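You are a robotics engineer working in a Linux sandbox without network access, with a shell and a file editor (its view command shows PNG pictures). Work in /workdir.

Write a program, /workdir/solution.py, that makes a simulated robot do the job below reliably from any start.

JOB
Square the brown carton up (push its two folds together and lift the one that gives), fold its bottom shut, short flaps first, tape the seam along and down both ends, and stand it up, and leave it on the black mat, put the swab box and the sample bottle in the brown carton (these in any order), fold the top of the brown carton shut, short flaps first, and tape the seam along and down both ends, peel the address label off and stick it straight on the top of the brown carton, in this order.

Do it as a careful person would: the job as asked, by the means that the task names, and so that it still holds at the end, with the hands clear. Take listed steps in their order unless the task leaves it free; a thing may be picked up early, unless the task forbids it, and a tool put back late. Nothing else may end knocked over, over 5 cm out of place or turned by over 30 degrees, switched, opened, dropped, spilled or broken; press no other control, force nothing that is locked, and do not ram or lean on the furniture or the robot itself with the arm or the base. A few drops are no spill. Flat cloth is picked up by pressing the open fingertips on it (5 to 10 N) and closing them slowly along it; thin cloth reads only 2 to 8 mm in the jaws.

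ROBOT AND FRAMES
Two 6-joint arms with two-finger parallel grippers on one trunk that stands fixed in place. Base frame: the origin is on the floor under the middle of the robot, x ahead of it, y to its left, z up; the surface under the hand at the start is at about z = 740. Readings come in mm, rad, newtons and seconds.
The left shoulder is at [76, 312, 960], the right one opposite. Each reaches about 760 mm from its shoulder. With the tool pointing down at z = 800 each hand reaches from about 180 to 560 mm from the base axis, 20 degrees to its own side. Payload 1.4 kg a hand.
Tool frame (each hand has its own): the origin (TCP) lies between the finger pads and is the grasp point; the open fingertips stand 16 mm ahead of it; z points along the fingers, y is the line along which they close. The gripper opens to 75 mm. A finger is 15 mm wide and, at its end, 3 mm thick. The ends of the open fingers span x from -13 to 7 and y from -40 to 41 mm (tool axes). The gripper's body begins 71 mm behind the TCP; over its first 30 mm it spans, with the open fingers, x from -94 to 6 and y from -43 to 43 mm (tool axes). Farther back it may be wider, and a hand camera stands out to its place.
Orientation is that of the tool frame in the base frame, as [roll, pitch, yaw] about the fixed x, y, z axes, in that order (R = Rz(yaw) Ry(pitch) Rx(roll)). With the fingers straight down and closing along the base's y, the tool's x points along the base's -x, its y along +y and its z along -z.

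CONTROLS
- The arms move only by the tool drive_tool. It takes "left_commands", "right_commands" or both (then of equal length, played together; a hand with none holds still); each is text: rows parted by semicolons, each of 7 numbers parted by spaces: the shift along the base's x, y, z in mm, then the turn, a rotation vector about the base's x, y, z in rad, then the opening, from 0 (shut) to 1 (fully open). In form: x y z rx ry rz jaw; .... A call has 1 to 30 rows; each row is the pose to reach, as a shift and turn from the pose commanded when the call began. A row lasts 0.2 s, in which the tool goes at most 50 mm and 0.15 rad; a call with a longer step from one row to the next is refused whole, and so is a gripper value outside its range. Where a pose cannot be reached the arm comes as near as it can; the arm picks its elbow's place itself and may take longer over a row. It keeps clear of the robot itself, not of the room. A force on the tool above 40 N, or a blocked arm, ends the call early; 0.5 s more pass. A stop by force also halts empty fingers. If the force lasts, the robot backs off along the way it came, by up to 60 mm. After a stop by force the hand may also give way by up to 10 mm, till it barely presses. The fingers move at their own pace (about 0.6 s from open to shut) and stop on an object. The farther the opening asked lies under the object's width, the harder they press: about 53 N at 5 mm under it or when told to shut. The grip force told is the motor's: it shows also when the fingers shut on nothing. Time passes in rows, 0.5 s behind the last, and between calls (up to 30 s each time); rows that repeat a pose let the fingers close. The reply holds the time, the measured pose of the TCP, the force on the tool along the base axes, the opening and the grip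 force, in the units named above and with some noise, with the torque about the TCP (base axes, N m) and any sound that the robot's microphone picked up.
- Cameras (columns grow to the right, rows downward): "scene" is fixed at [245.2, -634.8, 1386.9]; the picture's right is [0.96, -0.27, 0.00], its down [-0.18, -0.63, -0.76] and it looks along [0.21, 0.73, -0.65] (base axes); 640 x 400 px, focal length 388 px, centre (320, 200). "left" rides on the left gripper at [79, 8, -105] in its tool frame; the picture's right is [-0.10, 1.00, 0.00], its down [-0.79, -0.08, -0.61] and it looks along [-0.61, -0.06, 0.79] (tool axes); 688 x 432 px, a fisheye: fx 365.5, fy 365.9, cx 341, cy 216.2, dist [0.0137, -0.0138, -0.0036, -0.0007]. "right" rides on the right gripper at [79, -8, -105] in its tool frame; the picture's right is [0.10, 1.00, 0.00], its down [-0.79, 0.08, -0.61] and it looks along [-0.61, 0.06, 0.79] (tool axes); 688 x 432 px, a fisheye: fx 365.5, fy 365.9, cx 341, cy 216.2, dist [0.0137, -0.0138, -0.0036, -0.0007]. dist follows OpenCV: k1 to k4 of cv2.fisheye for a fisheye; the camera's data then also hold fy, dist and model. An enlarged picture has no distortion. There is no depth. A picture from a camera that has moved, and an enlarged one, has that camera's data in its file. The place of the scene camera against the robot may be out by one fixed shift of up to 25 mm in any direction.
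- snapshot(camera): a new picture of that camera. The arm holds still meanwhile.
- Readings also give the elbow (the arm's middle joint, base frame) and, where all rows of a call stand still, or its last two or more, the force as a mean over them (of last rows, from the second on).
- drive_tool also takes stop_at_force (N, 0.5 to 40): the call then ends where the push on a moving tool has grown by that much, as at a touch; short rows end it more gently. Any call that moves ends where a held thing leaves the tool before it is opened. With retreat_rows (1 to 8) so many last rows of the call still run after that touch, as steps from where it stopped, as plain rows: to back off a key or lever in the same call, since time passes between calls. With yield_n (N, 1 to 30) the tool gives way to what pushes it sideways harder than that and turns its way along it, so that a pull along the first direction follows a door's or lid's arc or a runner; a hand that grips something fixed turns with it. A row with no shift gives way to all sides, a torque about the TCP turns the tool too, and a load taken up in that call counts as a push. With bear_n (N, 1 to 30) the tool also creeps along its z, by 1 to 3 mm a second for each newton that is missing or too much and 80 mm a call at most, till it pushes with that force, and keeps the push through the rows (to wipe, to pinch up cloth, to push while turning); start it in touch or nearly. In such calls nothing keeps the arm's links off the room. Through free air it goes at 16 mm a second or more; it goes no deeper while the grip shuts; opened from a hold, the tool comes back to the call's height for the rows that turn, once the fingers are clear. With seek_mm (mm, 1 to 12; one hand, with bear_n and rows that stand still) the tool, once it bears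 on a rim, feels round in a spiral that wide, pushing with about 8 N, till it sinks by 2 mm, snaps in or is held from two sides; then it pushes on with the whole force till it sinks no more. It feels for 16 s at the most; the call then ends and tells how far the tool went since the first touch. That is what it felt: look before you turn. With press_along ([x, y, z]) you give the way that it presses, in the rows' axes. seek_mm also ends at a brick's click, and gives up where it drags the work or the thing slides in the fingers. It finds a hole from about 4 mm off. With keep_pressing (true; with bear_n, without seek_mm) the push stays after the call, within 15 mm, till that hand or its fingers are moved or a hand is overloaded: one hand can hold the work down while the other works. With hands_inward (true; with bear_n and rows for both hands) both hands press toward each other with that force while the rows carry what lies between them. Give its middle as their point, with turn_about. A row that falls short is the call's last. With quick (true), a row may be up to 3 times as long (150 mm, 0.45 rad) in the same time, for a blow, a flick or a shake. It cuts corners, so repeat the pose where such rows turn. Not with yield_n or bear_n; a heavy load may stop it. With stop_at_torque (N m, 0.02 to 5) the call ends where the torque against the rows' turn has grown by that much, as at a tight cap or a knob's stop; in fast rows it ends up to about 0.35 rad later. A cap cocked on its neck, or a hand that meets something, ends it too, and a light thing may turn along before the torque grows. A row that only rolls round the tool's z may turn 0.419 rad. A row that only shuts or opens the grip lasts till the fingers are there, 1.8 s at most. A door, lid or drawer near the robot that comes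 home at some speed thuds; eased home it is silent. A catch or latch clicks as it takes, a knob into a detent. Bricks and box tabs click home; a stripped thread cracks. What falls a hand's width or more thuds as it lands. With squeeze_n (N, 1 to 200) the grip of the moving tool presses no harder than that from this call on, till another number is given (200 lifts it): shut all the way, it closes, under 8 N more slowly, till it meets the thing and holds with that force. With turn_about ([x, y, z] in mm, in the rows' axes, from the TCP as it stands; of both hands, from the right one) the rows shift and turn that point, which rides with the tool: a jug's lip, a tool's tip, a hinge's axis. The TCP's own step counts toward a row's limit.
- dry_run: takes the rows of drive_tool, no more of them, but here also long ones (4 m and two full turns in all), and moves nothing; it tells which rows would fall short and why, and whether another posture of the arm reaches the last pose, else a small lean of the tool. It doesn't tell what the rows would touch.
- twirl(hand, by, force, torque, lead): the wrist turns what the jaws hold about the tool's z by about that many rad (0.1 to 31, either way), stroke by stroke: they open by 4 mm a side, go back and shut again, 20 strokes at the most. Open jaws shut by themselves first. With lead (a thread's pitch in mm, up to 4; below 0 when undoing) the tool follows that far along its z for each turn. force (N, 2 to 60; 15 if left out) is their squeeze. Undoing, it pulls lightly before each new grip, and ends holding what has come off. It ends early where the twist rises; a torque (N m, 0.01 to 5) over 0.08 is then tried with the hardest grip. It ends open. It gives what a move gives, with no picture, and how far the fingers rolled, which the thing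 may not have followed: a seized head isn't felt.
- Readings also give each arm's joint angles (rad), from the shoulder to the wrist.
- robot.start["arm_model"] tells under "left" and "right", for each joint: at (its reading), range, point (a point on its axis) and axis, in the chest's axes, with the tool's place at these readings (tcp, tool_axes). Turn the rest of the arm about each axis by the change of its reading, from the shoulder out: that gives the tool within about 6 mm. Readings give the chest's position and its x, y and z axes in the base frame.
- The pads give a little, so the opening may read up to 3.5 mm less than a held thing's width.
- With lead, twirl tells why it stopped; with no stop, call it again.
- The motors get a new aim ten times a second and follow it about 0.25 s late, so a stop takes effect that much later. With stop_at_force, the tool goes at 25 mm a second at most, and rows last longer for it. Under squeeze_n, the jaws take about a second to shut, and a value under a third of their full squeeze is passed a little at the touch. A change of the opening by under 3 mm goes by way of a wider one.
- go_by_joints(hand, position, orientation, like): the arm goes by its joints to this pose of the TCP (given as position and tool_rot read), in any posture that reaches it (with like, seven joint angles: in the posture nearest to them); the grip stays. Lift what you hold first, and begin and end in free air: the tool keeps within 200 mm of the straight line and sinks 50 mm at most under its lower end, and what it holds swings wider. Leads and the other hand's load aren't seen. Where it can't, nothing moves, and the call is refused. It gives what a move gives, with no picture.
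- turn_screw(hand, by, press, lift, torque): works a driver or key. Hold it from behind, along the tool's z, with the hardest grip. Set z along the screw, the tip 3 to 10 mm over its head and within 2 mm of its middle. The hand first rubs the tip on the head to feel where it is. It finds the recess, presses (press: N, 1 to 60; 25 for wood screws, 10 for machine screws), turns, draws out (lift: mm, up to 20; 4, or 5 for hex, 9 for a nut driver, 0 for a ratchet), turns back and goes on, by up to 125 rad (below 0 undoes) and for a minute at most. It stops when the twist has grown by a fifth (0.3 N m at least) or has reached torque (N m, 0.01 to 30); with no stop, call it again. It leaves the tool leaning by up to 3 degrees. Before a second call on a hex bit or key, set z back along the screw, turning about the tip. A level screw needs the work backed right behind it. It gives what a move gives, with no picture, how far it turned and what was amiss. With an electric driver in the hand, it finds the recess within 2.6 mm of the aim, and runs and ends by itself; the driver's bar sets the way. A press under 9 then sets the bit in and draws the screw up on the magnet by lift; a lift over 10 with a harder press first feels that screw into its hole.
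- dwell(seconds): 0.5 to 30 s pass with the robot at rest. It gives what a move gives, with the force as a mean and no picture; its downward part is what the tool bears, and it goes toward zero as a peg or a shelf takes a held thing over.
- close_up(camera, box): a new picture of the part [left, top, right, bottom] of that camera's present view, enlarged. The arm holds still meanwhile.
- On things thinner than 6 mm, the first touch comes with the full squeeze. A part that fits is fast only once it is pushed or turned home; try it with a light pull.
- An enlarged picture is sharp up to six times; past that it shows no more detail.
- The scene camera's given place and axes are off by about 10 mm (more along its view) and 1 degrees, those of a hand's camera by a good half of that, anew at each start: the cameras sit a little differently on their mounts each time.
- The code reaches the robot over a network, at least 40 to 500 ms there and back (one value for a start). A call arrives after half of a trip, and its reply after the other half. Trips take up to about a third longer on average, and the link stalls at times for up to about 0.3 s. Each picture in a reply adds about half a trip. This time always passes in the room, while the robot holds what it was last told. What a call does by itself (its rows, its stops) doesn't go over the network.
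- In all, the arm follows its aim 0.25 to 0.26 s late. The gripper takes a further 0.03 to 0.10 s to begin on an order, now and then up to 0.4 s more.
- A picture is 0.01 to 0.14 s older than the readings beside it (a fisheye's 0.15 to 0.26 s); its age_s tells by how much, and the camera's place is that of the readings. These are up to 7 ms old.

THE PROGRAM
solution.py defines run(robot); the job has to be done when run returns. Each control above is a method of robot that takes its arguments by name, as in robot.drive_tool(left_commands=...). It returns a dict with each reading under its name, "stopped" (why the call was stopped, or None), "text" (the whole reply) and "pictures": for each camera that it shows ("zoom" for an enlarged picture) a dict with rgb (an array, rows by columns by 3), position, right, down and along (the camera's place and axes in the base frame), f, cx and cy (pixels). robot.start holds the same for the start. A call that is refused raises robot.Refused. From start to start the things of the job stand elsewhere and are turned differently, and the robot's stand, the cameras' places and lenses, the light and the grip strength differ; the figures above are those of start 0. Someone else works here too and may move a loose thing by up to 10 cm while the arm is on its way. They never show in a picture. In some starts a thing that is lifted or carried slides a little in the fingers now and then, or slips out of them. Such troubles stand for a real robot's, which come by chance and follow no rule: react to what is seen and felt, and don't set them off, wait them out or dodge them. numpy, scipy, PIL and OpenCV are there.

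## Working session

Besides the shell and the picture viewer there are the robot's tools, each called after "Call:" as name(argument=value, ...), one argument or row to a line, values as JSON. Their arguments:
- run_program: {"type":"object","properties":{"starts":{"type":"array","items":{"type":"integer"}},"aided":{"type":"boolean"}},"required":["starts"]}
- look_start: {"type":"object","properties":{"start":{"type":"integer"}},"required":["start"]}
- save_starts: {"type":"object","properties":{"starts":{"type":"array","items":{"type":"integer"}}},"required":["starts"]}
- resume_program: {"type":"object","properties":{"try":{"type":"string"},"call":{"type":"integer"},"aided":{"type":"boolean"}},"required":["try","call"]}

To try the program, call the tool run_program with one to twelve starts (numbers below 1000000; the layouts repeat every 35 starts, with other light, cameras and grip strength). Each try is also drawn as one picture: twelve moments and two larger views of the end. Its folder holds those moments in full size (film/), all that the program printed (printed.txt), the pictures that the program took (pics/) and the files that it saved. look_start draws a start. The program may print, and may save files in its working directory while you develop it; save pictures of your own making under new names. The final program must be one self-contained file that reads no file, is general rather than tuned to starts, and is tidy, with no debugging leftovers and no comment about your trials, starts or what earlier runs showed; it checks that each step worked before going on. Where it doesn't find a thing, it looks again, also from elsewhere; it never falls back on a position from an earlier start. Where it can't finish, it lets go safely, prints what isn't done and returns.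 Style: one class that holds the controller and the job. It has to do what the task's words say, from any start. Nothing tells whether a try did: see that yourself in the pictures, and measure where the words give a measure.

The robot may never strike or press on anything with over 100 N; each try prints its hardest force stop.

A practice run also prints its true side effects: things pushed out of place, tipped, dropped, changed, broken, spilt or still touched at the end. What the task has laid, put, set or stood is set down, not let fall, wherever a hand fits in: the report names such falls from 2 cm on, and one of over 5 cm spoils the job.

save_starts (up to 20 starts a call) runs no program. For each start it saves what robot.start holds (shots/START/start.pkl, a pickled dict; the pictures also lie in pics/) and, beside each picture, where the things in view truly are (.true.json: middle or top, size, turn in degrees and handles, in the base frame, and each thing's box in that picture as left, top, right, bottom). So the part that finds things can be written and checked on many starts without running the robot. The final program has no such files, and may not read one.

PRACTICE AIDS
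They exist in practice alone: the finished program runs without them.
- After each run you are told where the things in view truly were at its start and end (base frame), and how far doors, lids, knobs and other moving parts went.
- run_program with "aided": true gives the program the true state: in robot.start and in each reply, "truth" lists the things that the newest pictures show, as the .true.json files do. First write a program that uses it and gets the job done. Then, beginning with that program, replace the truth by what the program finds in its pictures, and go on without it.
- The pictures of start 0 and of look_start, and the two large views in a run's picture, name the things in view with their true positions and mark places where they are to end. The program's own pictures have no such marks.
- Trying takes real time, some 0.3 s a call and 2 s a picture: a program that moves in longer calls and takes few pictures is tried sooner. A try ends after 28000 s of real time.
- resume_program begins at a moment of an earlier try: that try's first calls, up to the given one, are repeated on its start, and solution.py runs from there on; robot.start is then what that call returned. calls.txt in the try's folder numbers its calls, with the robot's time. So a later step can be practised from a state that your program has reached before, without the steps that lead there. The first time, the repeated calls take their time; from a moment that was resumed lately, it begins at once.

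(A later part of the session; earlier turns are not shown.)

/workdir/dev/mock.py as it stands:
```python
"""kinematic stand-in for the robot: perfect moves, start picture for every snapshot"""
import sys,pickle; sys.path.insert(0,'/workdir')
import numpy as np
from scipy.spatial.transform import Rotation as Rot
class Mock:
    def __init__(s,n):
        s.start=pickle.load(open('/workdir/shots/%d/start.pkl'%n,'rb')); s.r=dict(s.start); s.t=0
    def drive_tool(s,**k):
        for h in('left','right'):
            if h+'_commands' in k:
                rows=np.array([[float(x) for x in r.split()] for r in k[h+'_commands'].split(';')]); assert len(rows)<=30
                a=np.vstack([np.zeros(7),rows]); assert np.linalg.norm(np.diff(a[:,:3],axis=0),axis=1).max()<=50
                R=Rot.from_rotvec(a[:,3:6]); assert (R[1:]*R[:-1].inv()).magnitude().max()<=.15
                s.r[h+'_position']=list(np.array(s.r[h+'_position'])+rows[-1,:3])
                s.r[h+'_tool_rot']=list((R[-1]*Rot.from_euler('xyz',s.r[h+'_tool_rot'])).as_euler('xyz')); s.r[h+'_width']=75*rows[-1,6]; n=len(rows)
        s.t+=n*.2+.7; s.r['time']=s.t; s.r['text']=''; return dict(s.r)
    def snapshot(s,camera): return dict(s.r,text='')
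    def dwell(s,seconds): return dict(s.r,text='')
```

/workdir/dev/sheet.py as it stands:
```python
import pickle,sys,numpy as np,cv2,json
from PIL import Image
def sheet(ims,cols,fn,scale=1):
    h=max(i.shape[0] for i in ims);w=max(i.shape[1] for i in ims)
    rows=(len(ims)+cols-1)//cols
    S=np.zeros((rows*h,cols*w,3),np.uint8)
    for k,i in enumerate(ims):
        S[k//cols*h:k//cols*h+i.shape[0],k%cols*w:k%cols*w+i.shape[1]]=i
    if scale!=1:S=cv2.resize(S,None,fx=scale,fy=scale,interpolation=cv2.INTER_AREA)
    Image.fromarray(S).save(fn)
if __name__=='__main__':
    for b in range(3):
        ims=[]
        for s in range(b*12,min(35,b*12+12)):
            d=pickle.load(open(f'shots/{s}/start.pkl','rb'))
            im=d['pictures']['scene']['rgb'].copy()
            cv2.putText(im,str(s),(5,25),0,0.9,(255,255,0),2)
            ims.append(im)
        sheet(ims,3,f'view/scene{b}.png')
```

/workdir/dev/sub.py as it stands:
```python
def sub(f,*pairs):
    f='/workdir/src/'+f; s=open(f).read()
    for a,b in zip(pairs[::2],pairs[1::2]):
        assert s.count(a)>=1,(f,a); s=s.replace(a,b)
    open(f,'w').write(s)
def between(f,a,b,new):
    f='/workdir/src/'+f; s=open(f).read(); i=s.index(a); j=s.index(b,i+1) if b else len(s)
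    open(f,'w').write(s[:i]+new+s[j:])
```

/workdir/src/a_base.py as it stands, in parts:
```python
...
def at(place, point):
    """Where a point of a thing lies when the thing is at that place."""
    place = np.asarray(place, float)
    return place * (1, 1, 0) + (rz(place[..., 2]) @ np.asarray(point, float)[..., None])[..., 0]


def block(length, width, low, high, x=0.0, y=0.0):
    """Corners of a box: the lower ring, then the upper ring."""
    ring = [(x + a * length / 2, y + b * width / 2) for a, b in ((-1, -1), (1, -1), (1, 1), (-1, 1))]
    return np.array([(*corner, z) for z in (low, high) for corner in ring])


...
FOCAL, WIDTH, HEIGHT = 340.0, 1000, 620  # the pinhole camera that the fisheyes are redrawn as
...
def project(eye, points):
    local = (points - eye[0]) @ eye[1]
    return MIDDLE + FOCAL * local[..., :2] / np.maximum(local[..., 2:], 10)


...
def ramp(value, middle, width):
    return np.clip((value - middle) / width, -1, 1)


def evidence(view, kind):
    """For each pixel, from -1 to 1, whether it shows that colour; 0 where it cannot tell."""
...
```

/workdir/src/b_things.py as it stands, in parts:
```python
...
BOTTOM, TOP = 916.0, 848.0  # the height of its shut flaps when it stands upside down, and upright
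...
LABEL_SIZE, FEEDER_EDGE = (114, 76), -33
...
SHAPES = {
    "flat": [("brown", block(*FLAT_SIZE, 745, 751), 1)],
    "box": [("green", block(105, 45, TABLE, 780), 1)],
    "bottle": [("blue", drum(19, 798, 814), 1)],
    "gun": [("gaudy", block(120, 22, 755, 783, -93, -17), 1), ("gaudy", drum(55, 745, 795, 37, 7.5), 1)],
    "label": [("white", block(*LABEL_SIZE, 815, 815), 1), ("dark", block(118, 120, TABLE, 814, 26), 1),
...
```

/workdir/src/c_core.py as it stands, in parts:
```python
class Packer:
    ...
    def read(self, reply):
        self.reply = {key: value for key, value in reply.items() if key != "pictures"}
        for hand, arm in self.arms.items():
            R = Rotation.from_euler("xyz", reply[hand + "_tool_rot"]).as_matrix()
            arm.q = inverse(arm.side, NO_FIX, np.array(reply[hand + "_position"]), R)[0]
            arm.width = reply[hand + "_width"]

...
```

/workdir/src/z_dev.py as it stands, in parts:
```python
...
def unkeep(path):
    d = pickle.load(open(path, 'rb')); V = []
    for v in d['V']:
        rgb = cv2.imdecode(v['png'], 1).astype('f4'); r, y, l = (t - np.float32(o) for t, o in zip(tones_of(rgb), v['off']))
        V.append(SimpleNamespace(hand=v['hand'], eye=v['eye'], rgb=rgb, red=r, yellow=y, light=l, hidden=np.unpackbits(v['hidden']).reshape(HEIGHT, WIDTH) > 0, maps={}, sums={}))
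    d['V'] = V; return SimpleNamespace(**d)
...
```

```bash
cd /workdir && grep -A14 "DONE 14" runs/088_start4/log.txt | cut -c1-110; echo; grep -A45 "DONE 14" runs/088_start7/log.txt | cut -c1-130 | sed 's/C[=~].*//' | tail -32; echo;  grep -A45 "DONE 14" runs/088_start13/log.txt | sed 's/C[=~].*//' | cut -c1-130
```

```text
DONE 14 put the tape gun back call 434 time 1169.6
438 see (447 -60 4) 0 (398) (0.9 1.0) C=[519 -58 794] y-84 t90 BB=90 BT=90 FB=90 FT=90 LB=89 LT=91 LW=89 RB~89
438 label (546 23 31) (104 76 27) (0.1 0.8) C=[519 -58 794] y-84 t90 BB=90 BT=90 FB=90 FT=90 LB=89 LT=91 LW=89
439 plan (66 0.0 0.0) 5
441 locate label (627 190 21) (1.4 -2.1 -0.2) 0.7 1.0 C=[519 -58 794] y-84 t90 BB=90 BT=90 FB=90 FT=90 LB=89 L
441 locate label (479 135 -1.2) (-147 -56 -22) 0.3 1.0 C=[519 -58 794] y-84 t90 BB=90 BT=90 FB=90 FT=90 LB=89 
444 locate label (626 189 20) (0.5 -3 -0.7) 0.7 1.0 C=[519 -58 794] y-84 t90 BB=90 BT=90 FB=90 FT=90 LB=89 LT=
444 locate label (626 189 20) (0.5 -3 -0.7) 0.7 1.0 C=[519 -58 794] y-84 t90 BB=90 BT=90 FB=90 FT=90 LB=89 LT=
444 plan (66 0.0 0.0) 6
447 locate label (626 189 20) (0.1 0.0 0.2) 0.7 1.0 C=[519 -58 794] y-84 t90 BB=90 BT=90 FB=90 FT=90 LB=89 LT=
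447 locate label (477 135 -1.6) (-149 -54 -22) 0.3 1.0 C=[519 -58 794] y-84 t90 BB=90 BT=90 FB=90 FT=90 LB=89 
449 locate label (626 189 20) (-0.5 0.9 0.0) 0.6 1.0 C=[519 -58 794] y-84 t90 BB=90 BT=90 FB=90 FT=90 LB=89 LT
449 locate label (626 189 20) (-0.6 0.9 -0.1) 0.6 1.0 C=[519 -58 794] y-84 t90 BB=90 BT=90 FB=90 FT=90 LB=89 L
449 plan (66 0.0 0.0) 6
451 locate label (626 190 21) (0.6 0.8 0.5) 0.7 1.0 C=[519 -58 794] y-84 t90 BB=90 BT=90 FB=90 FT=90 LB=89 LT=

430 locate label (566 251 19) (-1.4 0.8 0.8) 0.6 1.0 
430 plan (58 0.0 0.0) 22
432 locate label (567 251 18) (1.0 0.0 -0.3) 0.6 1.0 
432 locate label (411 204 -0.4) (-156 -47 -19) 0.3 1.0 
435 locate label (568 251 18) (1.4 0.1 -0.7) 0.6 1.0 
435 locate label (568 251 18) (1.5 0.1 -0.6) 0.6 1.0 
435 plan (58 0.0 0.0) 24
438 locate label (568 253 18) (-0.2 1.9 0.1) 0.6 1.0 
438 locate label (411 206 -0.2) (-157 -46 -18) 0.3 1.0 
440 locate label (567 253 18) (-1.0 1.5 -0.1) 0.6 1.0 
440 locate label (567 253 18) (-1.0 1.4 0.1) 0.6 1.0 
442 locate label (567 251 19) (-0.4 -0.6 1.1) 0.6 1.0 
442 locate label (568 251 19) (-0.4 -0.7 1.0) 0.6 1.0 
TROUBLE peel<label RuntimeError('the label does not stay in its place')
450 see (444 -62 6) 0 (363) (0.9 1.0) 
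450 label (542 4 -31) (104 57 -37) (0.2 0.8) 
451 plan (58 0.0 0.0) 20
453 locate label (567 251 18) (-0.7 0.6 -1.4) 0.6 1.0 
453 locate label (411 203 -0.7) (-157 -47 -20) 0.3 1.0 
456 locate label (568 252 18) (0.0 1.0 -1.0) 0.6 1.0 
456 locate label (567 252 18) (-0.1 1.1 -0.9) 0.6 1.0 
456 plan (58 0.0 -0.0) 24
459 locate label (568 254 18) (0.4 1.9 0.2) 0.7 1.0 
459 locate label (411 206 -2.4) (-157 -46 -20) 0.3 1.0 
461 locate label (567 251 17) (-0.5 -0.7 -0.6) 0.6 1.0 
461 locate label (567 251 17) (-0.6 -0.7 -0.6) 0.6 1.0 
461 plan (58 0.0 0.0) 25
463 locate label (567 251 18) (-0.0 0.3 0.8) 0.6 1.0 
463 locate label (410 205 -0.9) (-157 -46 -18) 0.3 1.0 
465 locate label (566 251 18) (-0.9 0.3 0.4) 0.6 1.0 
465 locate label (566 251 18) (-0.8 0.3 0.4) 0.6 1.0 
468 locate label (567 251 18) (-0.0 -0.2 0.2) 0.6 1.0 

DONE 14 put the tape gun back call 888 time 2010.4
892 see (448 -65 3) 0 (479) (0.9 1.0) 
892 label (547 -80 17) (98 -21 13) (0.3 1.0) 
893 plan (58 2.0 -6) 12
896 locate label (604 224 -1.9) (2.6 4 1.1) 0.5 1.0 
896 locate label (604 224 -1.9) (2.7 4 1.2) 0.5 1.0 
899 locate label (599 220 -2.5) (-2.8 -0.3 0.6) 0.3 1.0 
899 locate label (599 220 -2.5) (-2.7 -0.3 0.5) 0.3 1.0 
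901 locate label (600 222 -2.0) (-2.1 1.7 1.1) 0.4 1.0 
901 locate label (600 222 -1.9) (-2.2 1.6 1.2) 0.4 1.0 
903 locate label (598 222 -1.9) (-3 1.4 1.2) 0.4 1.0 
903 locate label (599 221 -2.0) (-3 1.2 1.1) 0.4 1.0 
TROUBLE locate<peel<label RuntimeError('the label is not in sight')
913 see (449 -64 4) 0 (446) (0.9 1.0) 
913 label (561 -47 19) (113 9 15) (0.1 0.8) 
914 plan (58 2.0 -6) 12
916 locate label (604 223 -1.8) (1.8 2.9 1.3) 0.6 1.0 
916 locate label (603 223 -1.7) (1.6 3.0 1.4) 0.6 1.0 
918 locate label (598 221 -2.7) (-4 1.3 0.3) 0.6 1.0 
918 locate label (598 221 -2.7) (-4 1.3 0.3) 0.6 1.0 
921 locate label (598 220 -2.9) (-4 0.1 0.1) 0.6 1.0 
921 locate label (598 220 -2.7) (-4 0.4 0.4) 0.6 1.0 
923 locate label (598 220 -2.7) (-4 0.3 0.4) 0.6 1.0 
923 locate label (598 220 -2.8) (-4 0.3 0.3) 0.6 1.0 
923 plan (57 1.7 -6) 12
926 locate label (601 223 -1.9) (3 2.7 0.9) 0.7 1.0 
926 locate label (601 223 -1.9) (3 2.8 0.9) 0.7 1.0 
931 at label l(558 218 815) F(-1 0 -2) r(221 -325 978) F(0 1 0) 
932 half l(559 219 821) F(-1 0 -2) r(221 -325 978) F(0 1 0) 
933 shut l(562 219 826) F(0 0 1) r(221 -325 978) F(0 -1 0) 
934 peeled l(582 218 965) F(4 0 -1) r(221 -325 978) F(-1 0 1) 
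938 held label (0.0 0.0 0.0) (-5 95 2.0 -11) 1.0 
942 label down l(443 -30 858) F(0 0 1) r(453 -139 917) F(-1 0 -1) 
948 label free l(439 46 882) F(1 0 -1) r(449 -90 892) F(-1 -1 -1) 
960 see (447 -64 4) 0 (253) (0.7 1.0) 
960 label (449 -66 5) (1.8 -2.0 1.1) (0.6 1.0) 
TROUBLE label RuntimeError('the label does not lie straight on the top')
968 see (448 -63 5) 0 (350) (0.8 1.0) 
968 label (448 -67 4) (0.5 -4 -0.1) (0.6 1.0) 
969 plan (58 0.8 -8) 12
971 locate label (620 252 -19) (19 29 -17) 0.7 1.0 
971 locate label (447 155 -51) (-155 -68 -49) 0.0 0.4 
973 locate label (610 220 -1.8) (9 -3 0.1) 0.6 1.0 
973 locate label (414 38 28) (-187 -185 29) 0.9 0.0 
976 locate label (618 180 2.9) (16 -43 5) 0.5 1.0 
976 locate label (354 79 4) (-248 -144 6) 0.8 0.2 
```

```bash
cd /workdir && cat dev/ld.py dev/mont.py; ls runs/088_start13/ | grep -E "v.*(held|label)" | tr '\n' ' '; ls runs/088_start2 runs/088_start0 | grep -E "v.*(held)"; grep -B3 -A12 "held gun" runs/088_start2/log.txt | cut -c1-150 | head -30
```

```text
import sys,glob; sys.path.insert(0,'/workdir/dev')
from mock import *
exec(''.join(open(f).read() for f in sorted(glob.glob('/workdir/src/[a-e]*_*.py')))+open('/workdir/src/z_dev.py').read())
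Packer.call=_call
def views(run):
    V=pickle.load(open(glob.glob('/workdir/runs/%s*/views.pkl'%run)[0],'rb'))
    for v in V: v.rgb,v.red,v.yellow,v.light=(x.astype('f4') for x in (v.rgb,v.red,v.yellow,v.light))
    return V
import sys,numpy as np,cv2
sys.path.insert(0,'/workdir/dev')
from sheet import sheet
from PIL import Image
# usage: mont.py out cols scale files...
out,cols,scale=sys.argv[1],int(sys.argv[2]),float(sys.argv[3])
ims=[]
for f in sys.argv[4:]:
    im=np.array(Image.open(f).convert('RGB'))
    cv2.putText(im,f.split('/')[-1][:-4],(5,20),0,0.6,(255,255,0),2)
    ims.append(im)
sheet(ims,cols,'/workdir/view/'+out+'.png',scale)
v103_label.jpg v104_locate_label.jpg v105_locate_label.jpg v106_locate_label.jpg v107_locate_label.jpg v108_locate_label.jpg v109_locate_label.jpg v110_locate_label.jpg v111_locate_label.jpg v113_label.jpg v114_locate_label.jpg v115_locate_label.jpg v116_locate_label.jpg v117_locate_label.jpg v118_locate_label.jpg v119_locate_label.jpg v120_locate_label.jpg v121_locate_label.jpg v122_locate_label.jpg v123_locate_label.jpg v124_held_label.jpg v126_label.jpg v128_label.jpg v129_locate_label.jpg v130_locate_label.jpg v131_locate_label.jpg v132_locate_label.jpg v133_locate_label.jpg v134_locate_label.jpg v135_locate_label.jpg v136_locate_label.jpg v138_label.jpg v140_label.jpg v14_held_gun.jpg v17_held_gun.jpg v20_held_gun.jpg v23_held_gun.jpg v26_held_gun.jpg v30_held_gun.jpg v49_held_gun.jpg v52_held_gun.jpg v55_held_gun.jpg v58_held_gun.jpg v61_held_gun.jpg v65_held_gun.jpg v68_held_gun.jpg v71_held_gun.jpg v74_held_gun.jpg v78_held_gun.jpg v81_held_gun.jpg v84_held_gun.jpg v87_held_gun.jpg v90_held_gun.jpg v94_held_gun.jpg v97_held_gun.jpg v16_held_gun.jpg
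v35_held_gun.jpg
v38_held_gun.jpg
v47_held_label.jpg
v13_held_gun.jpg
141 locate gun (384 -257 -41) (2.2 2.2 1.7) 0.9 1.0 C=[393 -72 863] y-86 t90 BB=52 FB=52 LB=90 LW~90 RB=88
143 locate gun (385 -257 -42) (0.4 -0.8 -0.1) 0.9 1.0 C=[393 -72 863] y-86 t90 BB=52 FB=52 LB~90 LW~90 RB=88
146 grip gun 22 12 l(213 322 981) F(0 0 1) r(336 -237 750) F(0 -1 2) C=[393 -72 863] y-86 t90 BB~52 FB=52 LB~90 LW~90 RB=88
150 held gun (0.0 0.0 0.0) -6 20 -41 C=[393 -72 863] y-86 t90 BB=52 FB=52 LB=90 LW~90 RB=88
   [157] stopped in row 2 (right hand): the force on the tool passed its limit at 40 N (the readings are from after the stop); the commanded pose is n
TROUBLE drive<move<_dmove<lower<put<take_gun<tape<close RuntimeError('a move was cut short: stopped in row 2 (right hand): the force on the tool passe
   [164] stopped in row 2 (right hand): the force on the tool passed its limit at 40 N (the readings are from after the stop); the commanded pose is n
TROUBLE drive<move<_dmove<lower<put<put_away RuntimeError('a move was cut short: stopped in row 2 (right hand): the force on the tool passed its limit
   [173] stopped in row 2 (right hand): the force on the tool passed its limit at 41 N (the readings are from after the stop); the commanded pose is n
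TROUBLE drive<move<_dmove<lower<put<put_away RuntimeError('a move was cut short: stopped in row 2 (right hand): the force on the tool passed its limit
   [182] stopped in row 3 (right hand): the force on the tool passed its limit at 47 N (the readings are from after the stop); the commanded pose is n
TROUBLE drive<move<_dmove<lower<put<put_away RuntimeError('a move was cut short: stopped in row 3 (right hand): the force on the tool passed its limit
TROUBLE travel<peer<find<pick<return_gun<give_up RuntimeError('the right hand is not free')
Not done: fold and tape the long bottom flaps; stand the carton up; put the swab box in; put the sample bottle in; slide the carton back; fold the sho
   [192] stopped in row 3 (right hand): the force on the tool passed its limit at 52 N (the readings are from after the stop); the commanded pose is n
TROUBLE drive<move<_dmove<lower<put<put_away RuntimeError('a move was cut short: stopped in row 3 (right hand): the force on the tool passed its limit
```

```bash
cd /workdir && R=runs/088_start13; python3 dev/mont.py a 3 1 runs/088_start2/v13_held_gun.jpg runs/088_start0/v35_held_gun.jpg runs/088_start0/v38_held_gun.jpg $R/v14_held_gun.jpg $R/v55_held_gun.jpg $R/v97_held_gun.jpg $R/v104_locate_label.jpg $R/v106_locate_label.jpg $R/v122_locate_label.jpg; grep "held gun" $R/log.txt | cut -c1-50 | sed 's/held gun (0.0 0.0 0.0)//; s/C[=~].*//' | tr '\n' ';'; grep -m1 -A3 TROUBLE $R/log.txt | cut -c1-150
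```

```text
155  -2.6 -14 -11 ;174  -4 -12 -9 ;193  -7 -10 -7 ;212  -4 -12 -10 ;231  -4 -12 -10 ;260  0.3 -0.4 2.0 ;470  -3 -13 -10 ;489  -3 -13 -10 ;508  -2.5 -13 -11 ;528  -2.2 -14 -11 ;548  -3 -15 -11 ;579  1.9 18 -10 ;601  -2.4 -11 -10 ;621  -4 -14 -11 ;642  -3 -2.8 -6 ;692  -3 -12 -10 ;712  -4 -14 -10 ;732  -4 -14 -11 ;753  -1.7 -14 -11 ;772  -2.4 -9 -9 ;801  -4 -10 -8 ;821  -0.1 -0.3 1.9 ;TROUBLE take_gun<tape<close RuntimeError('the tape gun keeps sliding in the fingers')
248 see (466 -57 5) 4 (415 466 525 527 592 579) (0.9 0.8) C=[395 -60 863] y-84 t90 BB=52 FB=52 LB=90 LW=89 RB=90
251 locate gun (451 -301 59) (-0.6 -2.2 0.6) 0.9 1.0 C=[395 -60 863] y-84 t90 BB=52 FB=52 LB~90 LW~89 RB=90
253 locate gun (454 -302 57) (4 -0.7 -1.8) 0.8 1.0 C=[395 -60 863] y-84 t90 BB=52 FB=52 LB~90 LW~89 RB=90
```

View /workdir/view/a.png

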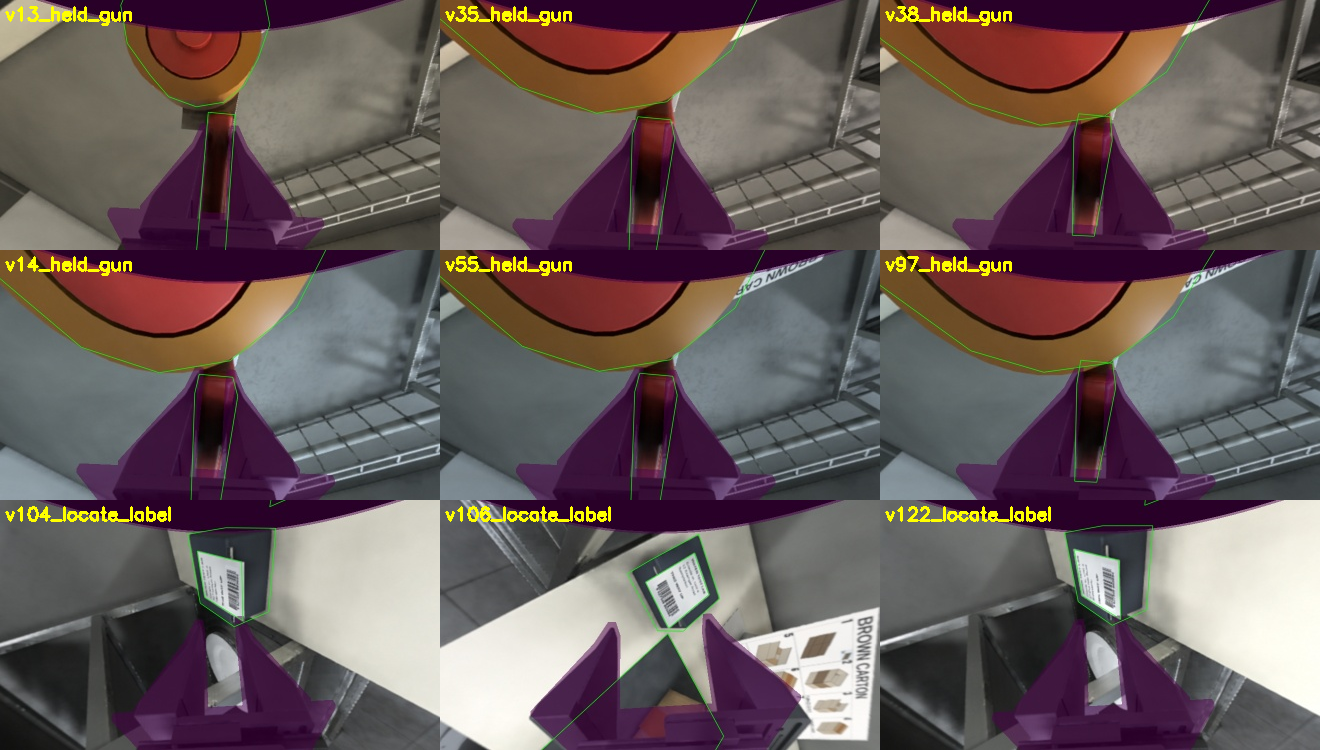

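View /workdir/runs/088_start11/film.png

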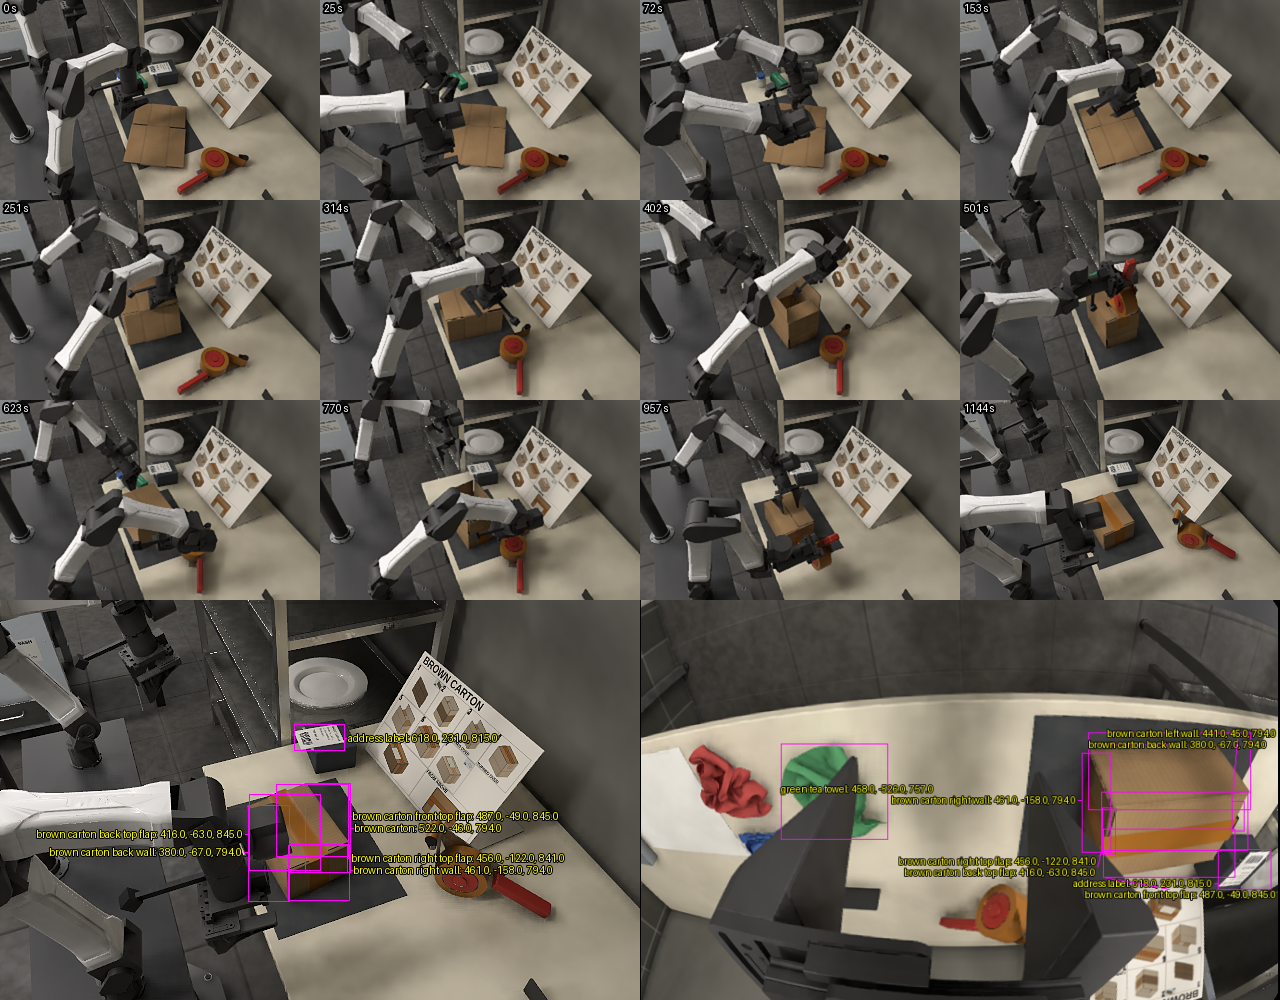

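```bash
cd /workdir && grep -B8 -A1 -m1 "thud" runs/088_start11/log.txt | cut -c1-330; grep -E "held gun|put gun|grip gun" runs/088_start11/log.txt | cut -c1-100; sed -n '386,394p' runs/088_start11/calls.txt; grep -B7 -A12 "left the tool;" runs/088_start7/log.txt | sed 's/C[=~].*L (/L (/' | cut -c1-150 | head -24; ls runs/088_start11/film
```

```text
379 roll 126 838 160 (-1.0 2.0 -0.8) (-0.1 0.2)  l(254 387 1019) F(0 0 0) r(446 222 936) F(-3 -10 -3) C=[519 -59 794] y-84 t90 BB=90 BT=90 FB=90 FT=90 LB=89 LT=90 LW=87 RB~89 RT~90
379 plan 160 (0.3 0.4 -41 35 -2.2) 51
383 hold (5 -5 7) l(446 -65 841) F(-3 2 24) r(446 223 937) F(0 -4 -4) C=[519 -59 794] y-84 t90 BB=90 BT=90 FB=90 FT=90 LB~89 LT=90 LW=87 RB~89 RT=90
384 roll 116 835 160 (2.0 0.9 6) (-0.7 -0.1) heard: rip l(446 -65 841) F(-1 3 23) r(446 212 928) F(-5 -3 -2) C=[519 -59 794] y-84 t90 BB=90 BT=90 FB=90 FT=90 LB~89 LT=90 LW=87 RB~89 RT=90
385 roll 116 820 160 (-0.1 0.3 1.5) (-0.8 0.2)  l(446 -65 841) F(-2 2 23) r(448 212 919) F(-1 4 -3) C=[519 -59 794] y-84 t90 BB=90 BT=90 FB=90 FT=90 LB~89 LT=90 LW=87 RB~89 RT=90
386 roll 116 803 160 (0.3 -0.2 -0.4) (-0.8 0.3) heard: rip l(446 -65 841) F(-2 2 23) r(448 212 904) F(-2 1 -2) C=[519 -59 794] y-84 t90 BB=90 BT=90 FB=90 FT=90 LB~89 LT=90 LW=87 RB~89 RT=90
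387 roll 130 803 160 (-4 -0.1 -6) (0.0 0.5)  l(446 -65 841) F(-1 2 23) r(448 228 907) F(-1 -5 -3) C=[519 -59 794] y-84 t90 BB=90 BT=90 FB=90 FT=90 LB~89 LT=90 LW=87 RB~89 RT=90
   [390] heard: snap
   [391] heard: thud
   [391] stopped in row 21 (right hand): the held thing left the tool; the commanded pose is now the measured one (25 -15 106 78 -0.1 0.3) (65 30 83 -27 -59 -19) (25 -15 106 78 0.0 0.2) (-0.1 31 70 19 -4 62)
68 grip gun 22 41 l(236 329 982) F(1 -1 1) r(502 -398 751) F(5 -1 2) C=[467 -29 744] y-95 t0 LW~91
78 put gun (553 -302 61) l(236 329 982) F(0 0 0) r(522 -376 818) F(3 0 0) C=[467 -29 744] y-95 t0 LW
142 grip gun 22 29 l(233 330 982) F(1 0 0) r(545 -354 751) F(-2 0 -1) C=[389 -72 863] y-84 t90 BB=52
145 held gun (0.0 0.0 0.0) -1.2 -1.6 -1.3 C=[389 -72 863] y-84 t90 BB=52 FB=52 LB=90 LW~87 RB=89
189 put gun (553 -302 61) l(253 386 1018) F(0 0 0) r(532 -353 818) F(1 1 -1) C=[391 -73 863] y-84 t9
353 grip gun 22 29 l(236 329 982) F(0 0 0) r(549 -349 749) F(4 -1 0) C=[519 -59 794] y-84 t90 BB=90 
356 held gun (0.0 0.0 0.0) -1.1 -1.1 -1.1 C=[519 -59 794] y-84 t90 BB=90 BT=52 FB=90 FT=53 LB~89 LT~
386 1011.7 s drive_tool
387 1013.3 s drive_tool
388 1016.3 s drive_tool
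389 1020.5 s drive_tool
390 1023.8 s drive_tool
391 1029.3 s drive_tool
392 1030.4 s drive_tool
393 1031.7 s drive_tool
394 1033.8 s drive_tool
489 locate label (567 250 18) (-0.8 -0.4 -0.1) 0.6 1.0 C=[513 -52 794] y-85 t90 BB~90 BT=90 FB~90 FT=90 LB=89 LT=90 LW=87 RB~89 RT=90
489 plan (58 0.0 -0.1) 24
492 locate label (567 252 18) (0.6 1.9 0.2) 0.7 1.0 C=[513 -52 794] y-85 t90 BB=90 BT=90 FB=90 FT=90 LB=89 LT=90 LW=87 RB~89 RT~90
492 locate label (567 252 18) (0.7 1.8 0.3) 0.7 1.0 C=[513 -52 794] y-85 t90 BB=90 BT=90 FB=90 FT=90 LB=89 LT=90 LW=87 RB~89 RT~90
496 at label l(527 238 816) F(-1 0 1) r(234 -327 981) F(0 0 0) C=[513 -52 794] y-85 t90 BB=90 BT=90 FB=90 FT=90 LB=89 LT=90 LW=87 RB~89 RT=90
497 half l(528 239 822) F(1 0 -2) r(234 -327 981) F(0 0 0) L (567 251 820) y-73 t0 (815 824)
498 shut l(530 239 826) F(-1 0 1) r(234 -327 981) F(1 1 0) L (569 251 825) y-72 t0 (815 834)
   [499] stopped in row 8 (left hand): the held thing left the tool; the commanded pose is now the measured one (-12 29 140 -44 24 -104) (-10 -22 118 
TROUBLE drive<move<_dmove<peel<label RuntimeError('a move was cut short: stopped in row 8 (left hand): the held thing left the tool; the commanded pos
508 see (441 -60 5) 0 (196) (0.7 1.0) L (409 142 932) y49 t127 (886 979)
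508 label (474 -5 11) (38 52 7) (0.7 1.0) L (409 142 932) y49 t127 (886 979)
519 see (446 -71 6) 0 (564) (0.9 1.0) L (379 88 899) y177 t97 (841 956)
519 label (499 -189 -33) (39 -123 -39) (0.0 0.4) L (379 88 899) y177 t97 (841 956)
TROUBLE label RuntimeError('the label does not lie straight on the top')
527 see (447 -71 5) 0 (284) (0.8 1.0) L (329 171 904) y166 t96 (845 962)
527 label (546 -65 -26) (99 -2.2 -31) (0.3 1.0) L (329 171 904) y166 t96 (845 962)
528 plan (58 0.0 -0.0) 24
530 locate label (517 265 11) (-50 13 -7) 0.5 0.9 L (451 213 834) y-93 t92 (776 891)
530 locate label (412 204 -0.9) (-155 -48 -19) 0.4 1.0 L (451 213 834) y-93 t92 (776 891)
533 locate label (597 210 27) (29 -42 9) 0.5 1.0 L (437 214 939) y59 t109 (876 1001)
533 locate label (598 210 41) (31 -42 23) 0.6 1.0 L (437 214 939) y59 t109 (876 1001)
00_0s.png
01_25s.png
02_72s.png
03_153s.png
04_251s.png
05_314s.png
06_402s.png
07_501s.png
08_623s.png
09_770s.png
10_957s.png
11_1144s.png
```

```bash
cd /workdir && cat > /tmp/t.py <<'EOF'
exec(open('/workdir/dev/ld.py').read())
ims=[]
for f in ['088_start13/k104_locate_label','088_start13/k106_locate_label','088_start13/k126_label']+[sorted(glob.glob('/workdir/runs/%s/k*locate_label.pkl'%r))[0][14:-4] for r in ('088_start4','088_start7','088_start0','087_start8')]:
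    d=unkeep('/workdir/runs/%s.pkl'%f)
    for v in d.V:
        sh = SHAPES['label'] if 'locate' in f else [("white", block(*LABEL_SIZE[::-1], TOP, TOP), 1)]
        M=[cv2.fillConvexPoly(np.zeros((HEIGHT,WIDTH),np.uint8),cv2.convexHull(project(v.eye,at(d.place,c)).astype('i4')),1)>0 for k,c,w in sh[:2]]
        m=M[0]&~v.hidden
        o=[f,v.hand,m.sum(),'white %.2f'%(evidence(v,'white')[m]>0).mean(),'light',np.percentile(v.light[m],(20,50,80)).round(2),'yel %.3f %.3f %.3f'%tuple(np.percentile(v.yellow[m],(20,50,80))),'red %.3f'%np.median(v.red[m])]
        if len(M)>1:
            m=M[1]&~M[0]&~v.hidden; o+=['| dark %.2f'%(evidence(v,'dark')[m]>0).mean(),'%.2f'%np.median(v.light[m])]
        print(*o)
EOF
python3 /tmp/t.py
```

```text
088_start13/k104_locate_label left 8437 white 0.24 light [-0.3 -0.1 -0. ] yel -0.040 -0.032 -0.025 red -0.023 | dark 0.86 -1.35
088_start13/k106_locate_label left 10355 white 0.20 light [-0.2 -0.   0.1] yel -0.036 -0.027 -0.019 red -0.019 | dark 0.77 -1.18
088_start13/k126_label left 11477 white 0.24 light [0.  0.2 0.2] yel -0.039 -0.029 -0.027 red -0.003
088_start13/k126_label right 10022 white 0.93 light [0.1 0.2 0.2] yel -0.075 -0.060 -0.053 red 0.002
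088_start4/k100_locate_label left 8479 white 0.99 light [-0.1  0.1  0.2] yel -0.087 -0.076 -0.068 red -0.024 | dark 0.84 -1.27
088_start7/k38_locate_label left 9852 white 0.98 light [-0.1  0.1  0.2] yel -0.086 -0.071 -0.070 red -0.015 | dark 0.82 -1.05
088_start0/k45_locate_label left 8587 white 0.96 light [-0.2 -0.1  0. ] yel -0.091 -0.076 -0.072 red -0.017 | dark 0.87 -1.35
087_start8/k46_locate_label left 8607 white 0.95 light [-0.2 -0.   0.1] yel -0.074 -0.064 -0.054 red -0.019 | dark 0.86 -1.31
```

```bash
cd /workdir && cat src/d3_carry.py src/d4_fold.py | grep -v "self.trace"
```

```text
    # ------------------------------------------------------------------------- moving the carton

    def see_carton(self, *shapes, inwards=((50, 110),) * 2):
        """Finds the carton in a picture from each hand; tells which of these shapes it has."""
        near = self.places["carton"]
        self.views = self.views_of(near, shapes[0][..., 2].max() - 70, inwards)
        fits = [self.fit(self.views, [("brown", shape, 1)], near, (120, 120, 35)) for shape in shapes]
        best = int(np.argmax([score for _, score in fits]))
        self.note("carton", fits[best][0], shapes[best])
                   [fit[1] / 100 for fit in fits], fill(self.views, [("brown", shapes[best], 1)], fits[best][0]))
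        if fill(self.views, [("brown", shapes[best], 1)], fits[best][0])[0] < 0.6:
            raise RuntimeError("the carton is not where it was left")
        return best

    def see_flaps(self, top):
        """Finds the standing carton; tells which of its upper flaps (near, far, short ones) have been folded."""
        states = ((0, 0, 0), (0, 0, 90), (52, 0, 90), (0, 52, 90), (52, 52, 90), (90, 90, 90))
        best = self.see_carton(*(flapped(top, (*state, state[2])) for state in states), inwards=((98, 135), (20, 80)))
        return [angle > 0 for angle in states[best]]

    def site_leeway(self, site):
        return self.clear_of_things(site, rim(2 * SIDE, 2 * END, 770)[0][::3])

    def taping_site(self):
        """The free place on the mat that suits the arms best for taping."""
        low, high = self.places["mat"][:2] - (60, 85), self.places["mat"][:2] + (66, 75)
        x, y = self.choose(lambda x, y: self.site_leeway(vec(x, y, 6)), np.clip((460, -75), low, high), low, high)[0]
        return vec(x, y, np.interp(x, (400, 460), (3, 8)) + np.interp(y, (-60, -35), (0, 3)))

    def carry(self, grip, site, lift, landing, stagger=0):
        """Pinches the end walls at the grip, lifts that point and brings it to its landing on the site.

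        Off its centre of weight, the lifted carton swings round until the mat stops it.  An untaped one
        leans to the right: the right hand touches it first, and is staggered so as to press it toward square.
        """
        place = self.places["carton"]
        start, end = at(place, grip * X + 7 * Y) + place * Z, at(site, landing * X) + site * Z
        low, rest = grip[2], landing[2]
        stages = ((0, low + 45, (16, 29), 0), (0, low, (11, 23), 0), (0, low, (11, 0), 0), (0, low, (0, 0), 0),
                  (0, low, (0, 0), 7), (0.3, (low + lift) / 2, (0, 0), 7), (0.8, lift, (0, 0), 7), (1, lift, (0, 0), 7),
                  (1, rest - 2, (0, 0), 7), (1, rest, (0, 0), 0), (1, rest, (20, 20), 0), (1, rest + 45, (26, 26), 0))

        def ways(first, last):
            return both(lambda side: [
                pinch(start + share * (end - start), side, z * Z - side * stagger * vec(share, 0, 1 - share) / 2,
                      first + share * (last - first), offs[side < 0], force) for share, z, offs, force in stages])

        pitches, leeway = self.choose(lambda *pitches: self.leeway(ways(*pitches), ["carton"]),
                                      (25, 10), (0, -10), (55, 50), 18)
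        way = ways(*pitches)

        def play(speed, first, last):
            self.move(speed, 3, **{hand: way[hand][first:last] for hand in SIDES})
            return norm(self.where("left", CORNER) - self.where("right", CORNER)) - 2 * END

        self.bring(**{hand: way[hand][0] for hand in SIDES})
        self.reach(within=3, **{hand: way[hand][1] for hand in SIDES})
        if abs(play(6, 2, 5)) < 15:
            play(10, 5, 8)
            play(7, 8, 9)
            play(9, 9, None)
            self.places["carton"] = site
        else:
            self.move(9, **{hand: way[hand][1::-1] for hand in SIDES})
        self.solids["carton"] = [solid(self.places["carton"], block(200, 2 * END, TABLE, rest + 90))]

    def stand(self):
        """Stands the lying tube on its top flaps, square and at the taping site."""
        site = self.taping_site()
        for _ in range(8):
            place, angle, shape = self.see_tube(self.places["carton"], lying_tube, standing_tube)
            if shape is standing_tube:
                if abs(angle - 90) < 8 and (np.abs(place - site) < (14, 14, 5)).all():
                    return
                self.true_up(place, angle, site)
            elif angle < 78:
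                self.square()
            else:
                self.carry(vec(-38, 0, 790), site, 914, vec(-25.5, 0, 900.5), np.clip(50 - angle / 2, -4, 8))
        raise RuntimeError("the carton does not stand square")

    def true_up(self, place, angle, site):
        """Takes the standing tube by its short flaps to the site, and there bends it a little past square."""
        past = np.clip(162 - 0.8 * angle, 75, 112)
        stages = ((place, angle, 1020, 0.8), (place, angle, 962, 0.8), (place, angle, 962, 0), (site, past, 964, 0),
                  (site, 90, 964, 0), (site, 90, 962, 0.5), (site, 90, 1015, 0.5))

        def ways(pitch):
            return both(lambda side: [on(spot, vec(0, 101.5 * side, z), rz(bend - 90) @ leaning(side, pitch, 0), jaw,
                                         point=ZERO) for spot, bend, z, jaw in stages])

        pitch, leeway = self.choose(lambda pitch: self.leeway(ways(pitch), ["carton"]), [15], [10], [50], 15)
        way = ways(pitch[0])
        self.bring(**{hand: way[hand][0] for hand in SIDES})
        for first, last, hold in ((1, 2, 1), (2, 3, 4), (3, 4, 15), (4, 6, 3), (6, 7, 0)):
            self.move(9, hold, **{hand: way[hand][first:last] for hand in SIDES})
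        self.note("carton", site, standing_tube(90))

    def slide(self, site, shape, near=(14, 14, 5)):
        """Slides the standing carton until it is so near to a site."""
        for _ in range(4):
            if (np.abs(self.places["carton"] - site) < near).all():
                return
            self.carry(815 * Z, site, 815, 815 * Z)
            self.see_carton(shape)
        raise RuntimeError("the carton does not come to its place")

    def turn_over(self):
        """Turns the carton over toward the far side, in two quarters, and stands it where it is to be filled."""
        site = self.loading_site()
        for _ in range(8):
            if self.see_carton(TALL, LYING):
                self.carry(vec(-5, 0, 785), site, 851, vec(-30.5, 0, 834))
            elif self.tape_lengths(BOTTOM)[0] > 100:
                self.carry(vec(-48, 0, 843), (self.places["carton"] + site) / 2 + 10 * X, 906, vec(-14, 0, 863.5))
            else:
                return self.slide(site, TALL, (25, 25, 10))
        raise RuntimeError("the carton does not turn over")

    # ------------------------------------------------------------------------- folding

    def tip_on(self, flap, angle, force=0, off=0):
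        """Shut fingertips on a flap that is bent in by that angle."""
        along, normal = Z * cos(angle) - flap.out * sin(angle), Z * sin(angle) + flap.out * cos(angle)
        spot = flap.hinge + np.interp(angle, (45, 90), (54, flap.lever)) * along + (4 + off) * normal
        return on(self.places["carton"], spot, flap.axes(angle), 0, -force * normal)

    def over_flap(self, flap, angle=0):
        return shifted(self.tip_on(flap, angle, off=22), 45 * Z)

    def fold(self, goal, stride, most, **flaps):
        """Bends a flap inward under each hand's tips, in step; gives the angles that they came to."""
        place = self.places["carton"]

        def bent(hand):
            lever = (self.where(hand) - at(place, flaps[hand].hinge)) @ rz(place[2])
            return wrap(atan(-lever @ flaps[hand].out, lever[2]) - 86) + 90

        self.reach(within=3, **{hand: self.tip_on(flap, 0, off=18) for hand, flap in flaps.items()})
        angle, forces, history = 0, np.full(len(flaps), 2.0), []
        for _ in range(30):
            self.move(7, 1, **{hand: self.tip_on(flaps[hand], angle, force) for hand, force in zip(flaps, forces)})
            reached = np.array([bent(hand) for hand in flaps])
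            history.append(reached.min())
            stalled = len(history) > 4 and forces.max() >= most and history[-1] < history[-3] + 2
            if reached.min() > goal - 4 or stalled:
                break
            forces = np.clip(forces + 0.15 * (angle - reached), 0, most)
            angle = min(goal, reached.min() + stride)
        self.call("dwell", seconds=7)
        return reached

    def lift_off(self, height, *hands):
        self.move(12, **{hand: aim(vec(*self.where(hand)[:2], height), self.pose(hand, self.arms[hand].goal).R)
                         for hand in hands})

    def fold_short(self, top):
        """Bends the short flaps so far in that they spring back to level; the contents may stop the left one."""
        self.see_flaps(top)
        place = self.places["carton"]

        def flap(side, pitch):
            return SimpleNamespace(
                hinge=vec(1.4 * pitch - 45, 101.5 * side, top - 4.5), out=side * Y, lever=54,
                axes=lambda angle: leaning(side, pitch, np.interp(angle, (0, 90, 135, 165), (50, 25, 15, 5))))

        def leeway(pitch):
            return self.leeway(both(lambda side: [
                on(place, vec(-35, side * y, top + z), flap(side, pitch).axes(angle), 0)
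                for angle, y, z in ((0, 127, 95), (90, 48, 0), (150, 72, -50), (150, 72, 80))]), ["carton"])

        pitch = self.choose(leeway, [8], [5], [22], 12)[0][0]
        flaps = both(lambda side: flap(side, pitch))
        self.bring(**{hand: self.over_flap(flaps[hand]) for hand in SIDES})
        reached = self.fold(154, 28, 6, **flaps)
        self.lift_off(top + 80, *SIDES)
        if (reached < (125, 143)).any():
            raise RuntimeError("the short flaps do not bend in")

    def long_flap(self, hand, top, ys, lever=54, others=(0, 0), beside=None):
        """The near flap for the left hand or the far one for the right, with the hand's best pose on it.

        The other flap goes through a range of angles meanwhile; beside is where the other hand will be.
        """
        place, side = self.places["carton"], SIDES[hand]
        walls = [solid(place, block(2 * SIDE, 2 * END, TABLE, top))]
        own, other = ([solid(place, block(BOARD + FLAP * sin(angle), 2 * END, top, top + FLAP * cos(angle),
                                          way * (FLAP * sin(angle) / 2 - 71.5))) for angle in angles]
                      for way, angles in ((side, [0]), (-side, np.linspace(*others, 4))))

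        def flap(y, pitch, lean, roll):
            return SimpleNamespace(hinge=vec(-71.5 * side, y, top - 1.5), out=-side * X, lever=lever,
                                   axes=lambda angle: leaning(side, pitch, lean) @ rz(roll))

        def leeway(*settings):
            over_it, upright = self.over_flap(flap(*settings)), self.tip_on(flap(*settings), 0)
            down = self.tip_on(flap(*settings), 90)
            gaps = [self.leeway({hand: [over_it, upright]}, ["carton"], work=walls + own + other[:1]),
                    self.leeway({hand: [down, shifted(down, 85 * Z)]}, ["carton"], work=walls + other)]
            return np.min(gaps + [self.apart({hand: down, OTHER[hand]: beside}) - 8] if beside else gaps, 0)

        liked = (40, 35, 0) if hand == "left" else (15, 42, 0)
        settings, gap = self.choose(leeway, (ys[-1], *liked), (ys[0], 5, 15, -90), (ys[-1], 60, 58, 90), 16)
        return flap(*settings)

    def fold_together(self, top):
        """Folds both long flaps at once, so that the pushes on the empty carton cancel."""
        far = self.long_flap("right", top, [0], others=(90, 90))
        near = self.long_flap("left", top, [0], others=(90, 90), beside=self.tip_on(far, 90))
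        self.bring(left=self.over_flap(near), right=self.over_flap(far))
        self.fold(90, 14, 10, left=near, right=far)
        self.lift_off(top + 85, *SIDES)

    def fold_braced(self, top):
        """Folds the far flap while the left hand, astride the near one, backs the wall and holds a short flap down."""
        place = self.places["carton"]

        def brace(pitch, lean):
            R = leaning(1, pitch, lean) @ rz(90)
            return [on(place, vec(22.5 * cos(pitch) - SIDE - off, 72, top - 9 - 22.5 * sin(pitch)) - far * R[..., 2],
                       R, 0.6, point=CORNER) for far, off in ((90, 4), (30, 10), (0, 8), (0, 0))]

        way = brace(*self.choose(lambda *settings: self.leeway({"left": brace(*settings)}, ["carton"]),
                                 (16, 55), (5, 50), (22, 62), 12)[0])
        far = self.long_flap("right", top, (20, 55), beside=way[-1])
        self.bring(left=way[0], right=self.over_flap(far))
        self.reach(within=3, left=way[1])
        self.move(7, 1, left=way[2:])
        self.fold(90, 18, 9, right=far)
        self.move(12, left=way[2::-1], right=shifted(self.tip_on(far, 90), 85 * Z))

    def fold_held(self, top, hand):
        """Folds the hand's long flap while the other hand holds the carton down by the folded one."""
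        holder = OTHER[hand]
        folded = self.long_flap(holder, top, (-25, 25), 32, (0, 70))
        held = self.tip_on(folded, 90)
        flap = self.long_flap(hand, top, folded.hinge[1:2], others=(90, 90), beside=held)
        self.bring(**{holder: self.over_flap(folded, 45), hand: self.over_flap(flap)})
        self.reach(within=3, **{holder: self.tip_on(folded, 45, off=8)})
        self.move(7, 2, **{holder: [self.tip_on(folded, 65, 3), self.tip_on(folded, 90, 8),
                                    pressing(held, -3 * folded.out - 27 * Z)]})
        self.fold(90, 18, 9, **{hand: flap})
        self.lift_off(top + 85, *SIDES)

    def fold_long(self, top):
        """Folds the long flaps down on the short ones; let go, they spring half open."""
        for _ in range(5):
            near, far, _ = self.see_flaps(top)
            if near and far:
                tolerance = (45, 45, 12) if self.taping_reach(top)[1] > 1 else (14, 14, 5)
                return self.slide(self.taping_site(), flapped(top, (52, 52, 90, 90)), tolerance)
            if near or far:
                self.fold_held(top, "right" if near else "left")
            elif top == BOTTOM:
                self.fold_together(top)
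            else:
                self.fold_braced(top)
        raise RuntimeError("the long flaps do not go down")
```

```bash
cd /workdir && cat > /tmp/e.py <<'EOF'
exec(open('/workdir/dev/sub.py').read())
between('a_base.py', '    if kind not in view.maps:', '\n\ndef cover', '''    red, yellow, light = view.tones.astype(np.float32)
    brown = np.minimum(ramp(red + yellow, 0.24, 0.1), ramp(red, 0.05, 0.06))
    gaudy = ramp(red + yellow, 0.8, 0.15)
    found = {
        "brown": lambda: np.minimum(brown, (1 - gaudy) / 2),
        "gaudy": lambda: np.maximum(np.minimum(gaudy, ramp(red, 0.2, 0.1)), np.minimum(brown, 0)),
        "green": lambda: np.minimum(ramp(-red, 0.3, 0.12), ramp(yellow, -0.12, 0.1)),
        "blue": lambda: np.minimum(ramp(-yellow, 0.42, 0.12), ramp(light, -1.5, 0.2)),
        "shaded blue": lambda: ramp(-yellow, 0.36, 0.12),
        "dark": lambda: np.minimum(ramp(-light, 0.42, 0.2), ramp(-light - 8 * (red + yellow), 1.25, 0.45))
        * (1 - brown) / 2,
        "white": lambda: np.minimum(ramp(light, -0.55, 0.25), ramp(-yellow, 0.012, 0.045)),
    }[kind]()
    return found * ~view.hidden
''')
EOF
cat dev/sub.py; grep -n -E "\.(red|yellow|light|rgb|maps|sums)\b" src/[a-e]*.py | cut -c1-170; grep -n "ignore=\[\|ignore=(" src/d*.py | cut -c1-150
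```

```text
def sub(f,*pairs):
    f='/workdir/src/'+f; s=open(f).read()
    for a,b in zip(pairs[::2],pairs[1::2]):
        assert s.count(a)>=1,(f,a); s=s.replace(a,b)
    open(f,'w').write(s)
def between(f,a,b,new):
    f='/workdir/src/'+f; s=open(f).read(); i=s.index(a); j=s.index(b,i+1) if b else len(s)
    open(f,'w').write(s[:i]+new+s[j:])
src/a_base.py:279:    if kind not in view.maps:
src/a_base.py:280:        red, yellow, light = view.red, view.yellow, view.light
src/a_base.py:293:        view.maps[kind] = np.where(view.hidden, 0, found).astype(np.float32)
src/a_base.py:294:    return view.maps[kind]
src/a_base.py:299:    if kind not in view.sums:
src/a_base.py:300:        view.sums[kind] = cv2.integral(evidence(view, kind), sdepth=cv2.CV_32F)
src/a_base.py:315:    return sum(sign * sample(view.sums[kind], vec(x, y.clip(-1, HEIGHT)).reshape(len(x), -1, 2))
src/a_base.py:362:    profile = sample(view.rgb, (pixels[:, None] + np.arange(-4, 4.1, 0.5)[:, None] * across[:, None]).clip(-1, WIDTH))
src/c_core.py:465:        light = np.max([view.light + 2 * (view.red + view.yellow) for view in views], 0)
src/d0_survey.py:85:                light = sample(view.light, pixels)[:, clear].sum(1)
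src/d0_survey.py:31:                                 ignore=["things"])
src/d0_survey.py:54:            views.append(self.look(hand, at(self.places["mat"], (40, 270 * side, 770)), ignore=["things"]))
src/d1_square.py:3:    def clear_of_things(self, place, points, ignore=()):
src/d2_pick.py:15:            view = self.look(hand, at(before, 770 * Z), novelty=25, ignore=[name])
src/d2_pick.py:21:            self.peer(hand, at(self.places[name], 770 * Z), ignore=())
src/d9_work.py:48:        enough = (self.room(hand, q, ignore=["arm"]) > 12) | np.r_[slack[1:] < 0, True]
```

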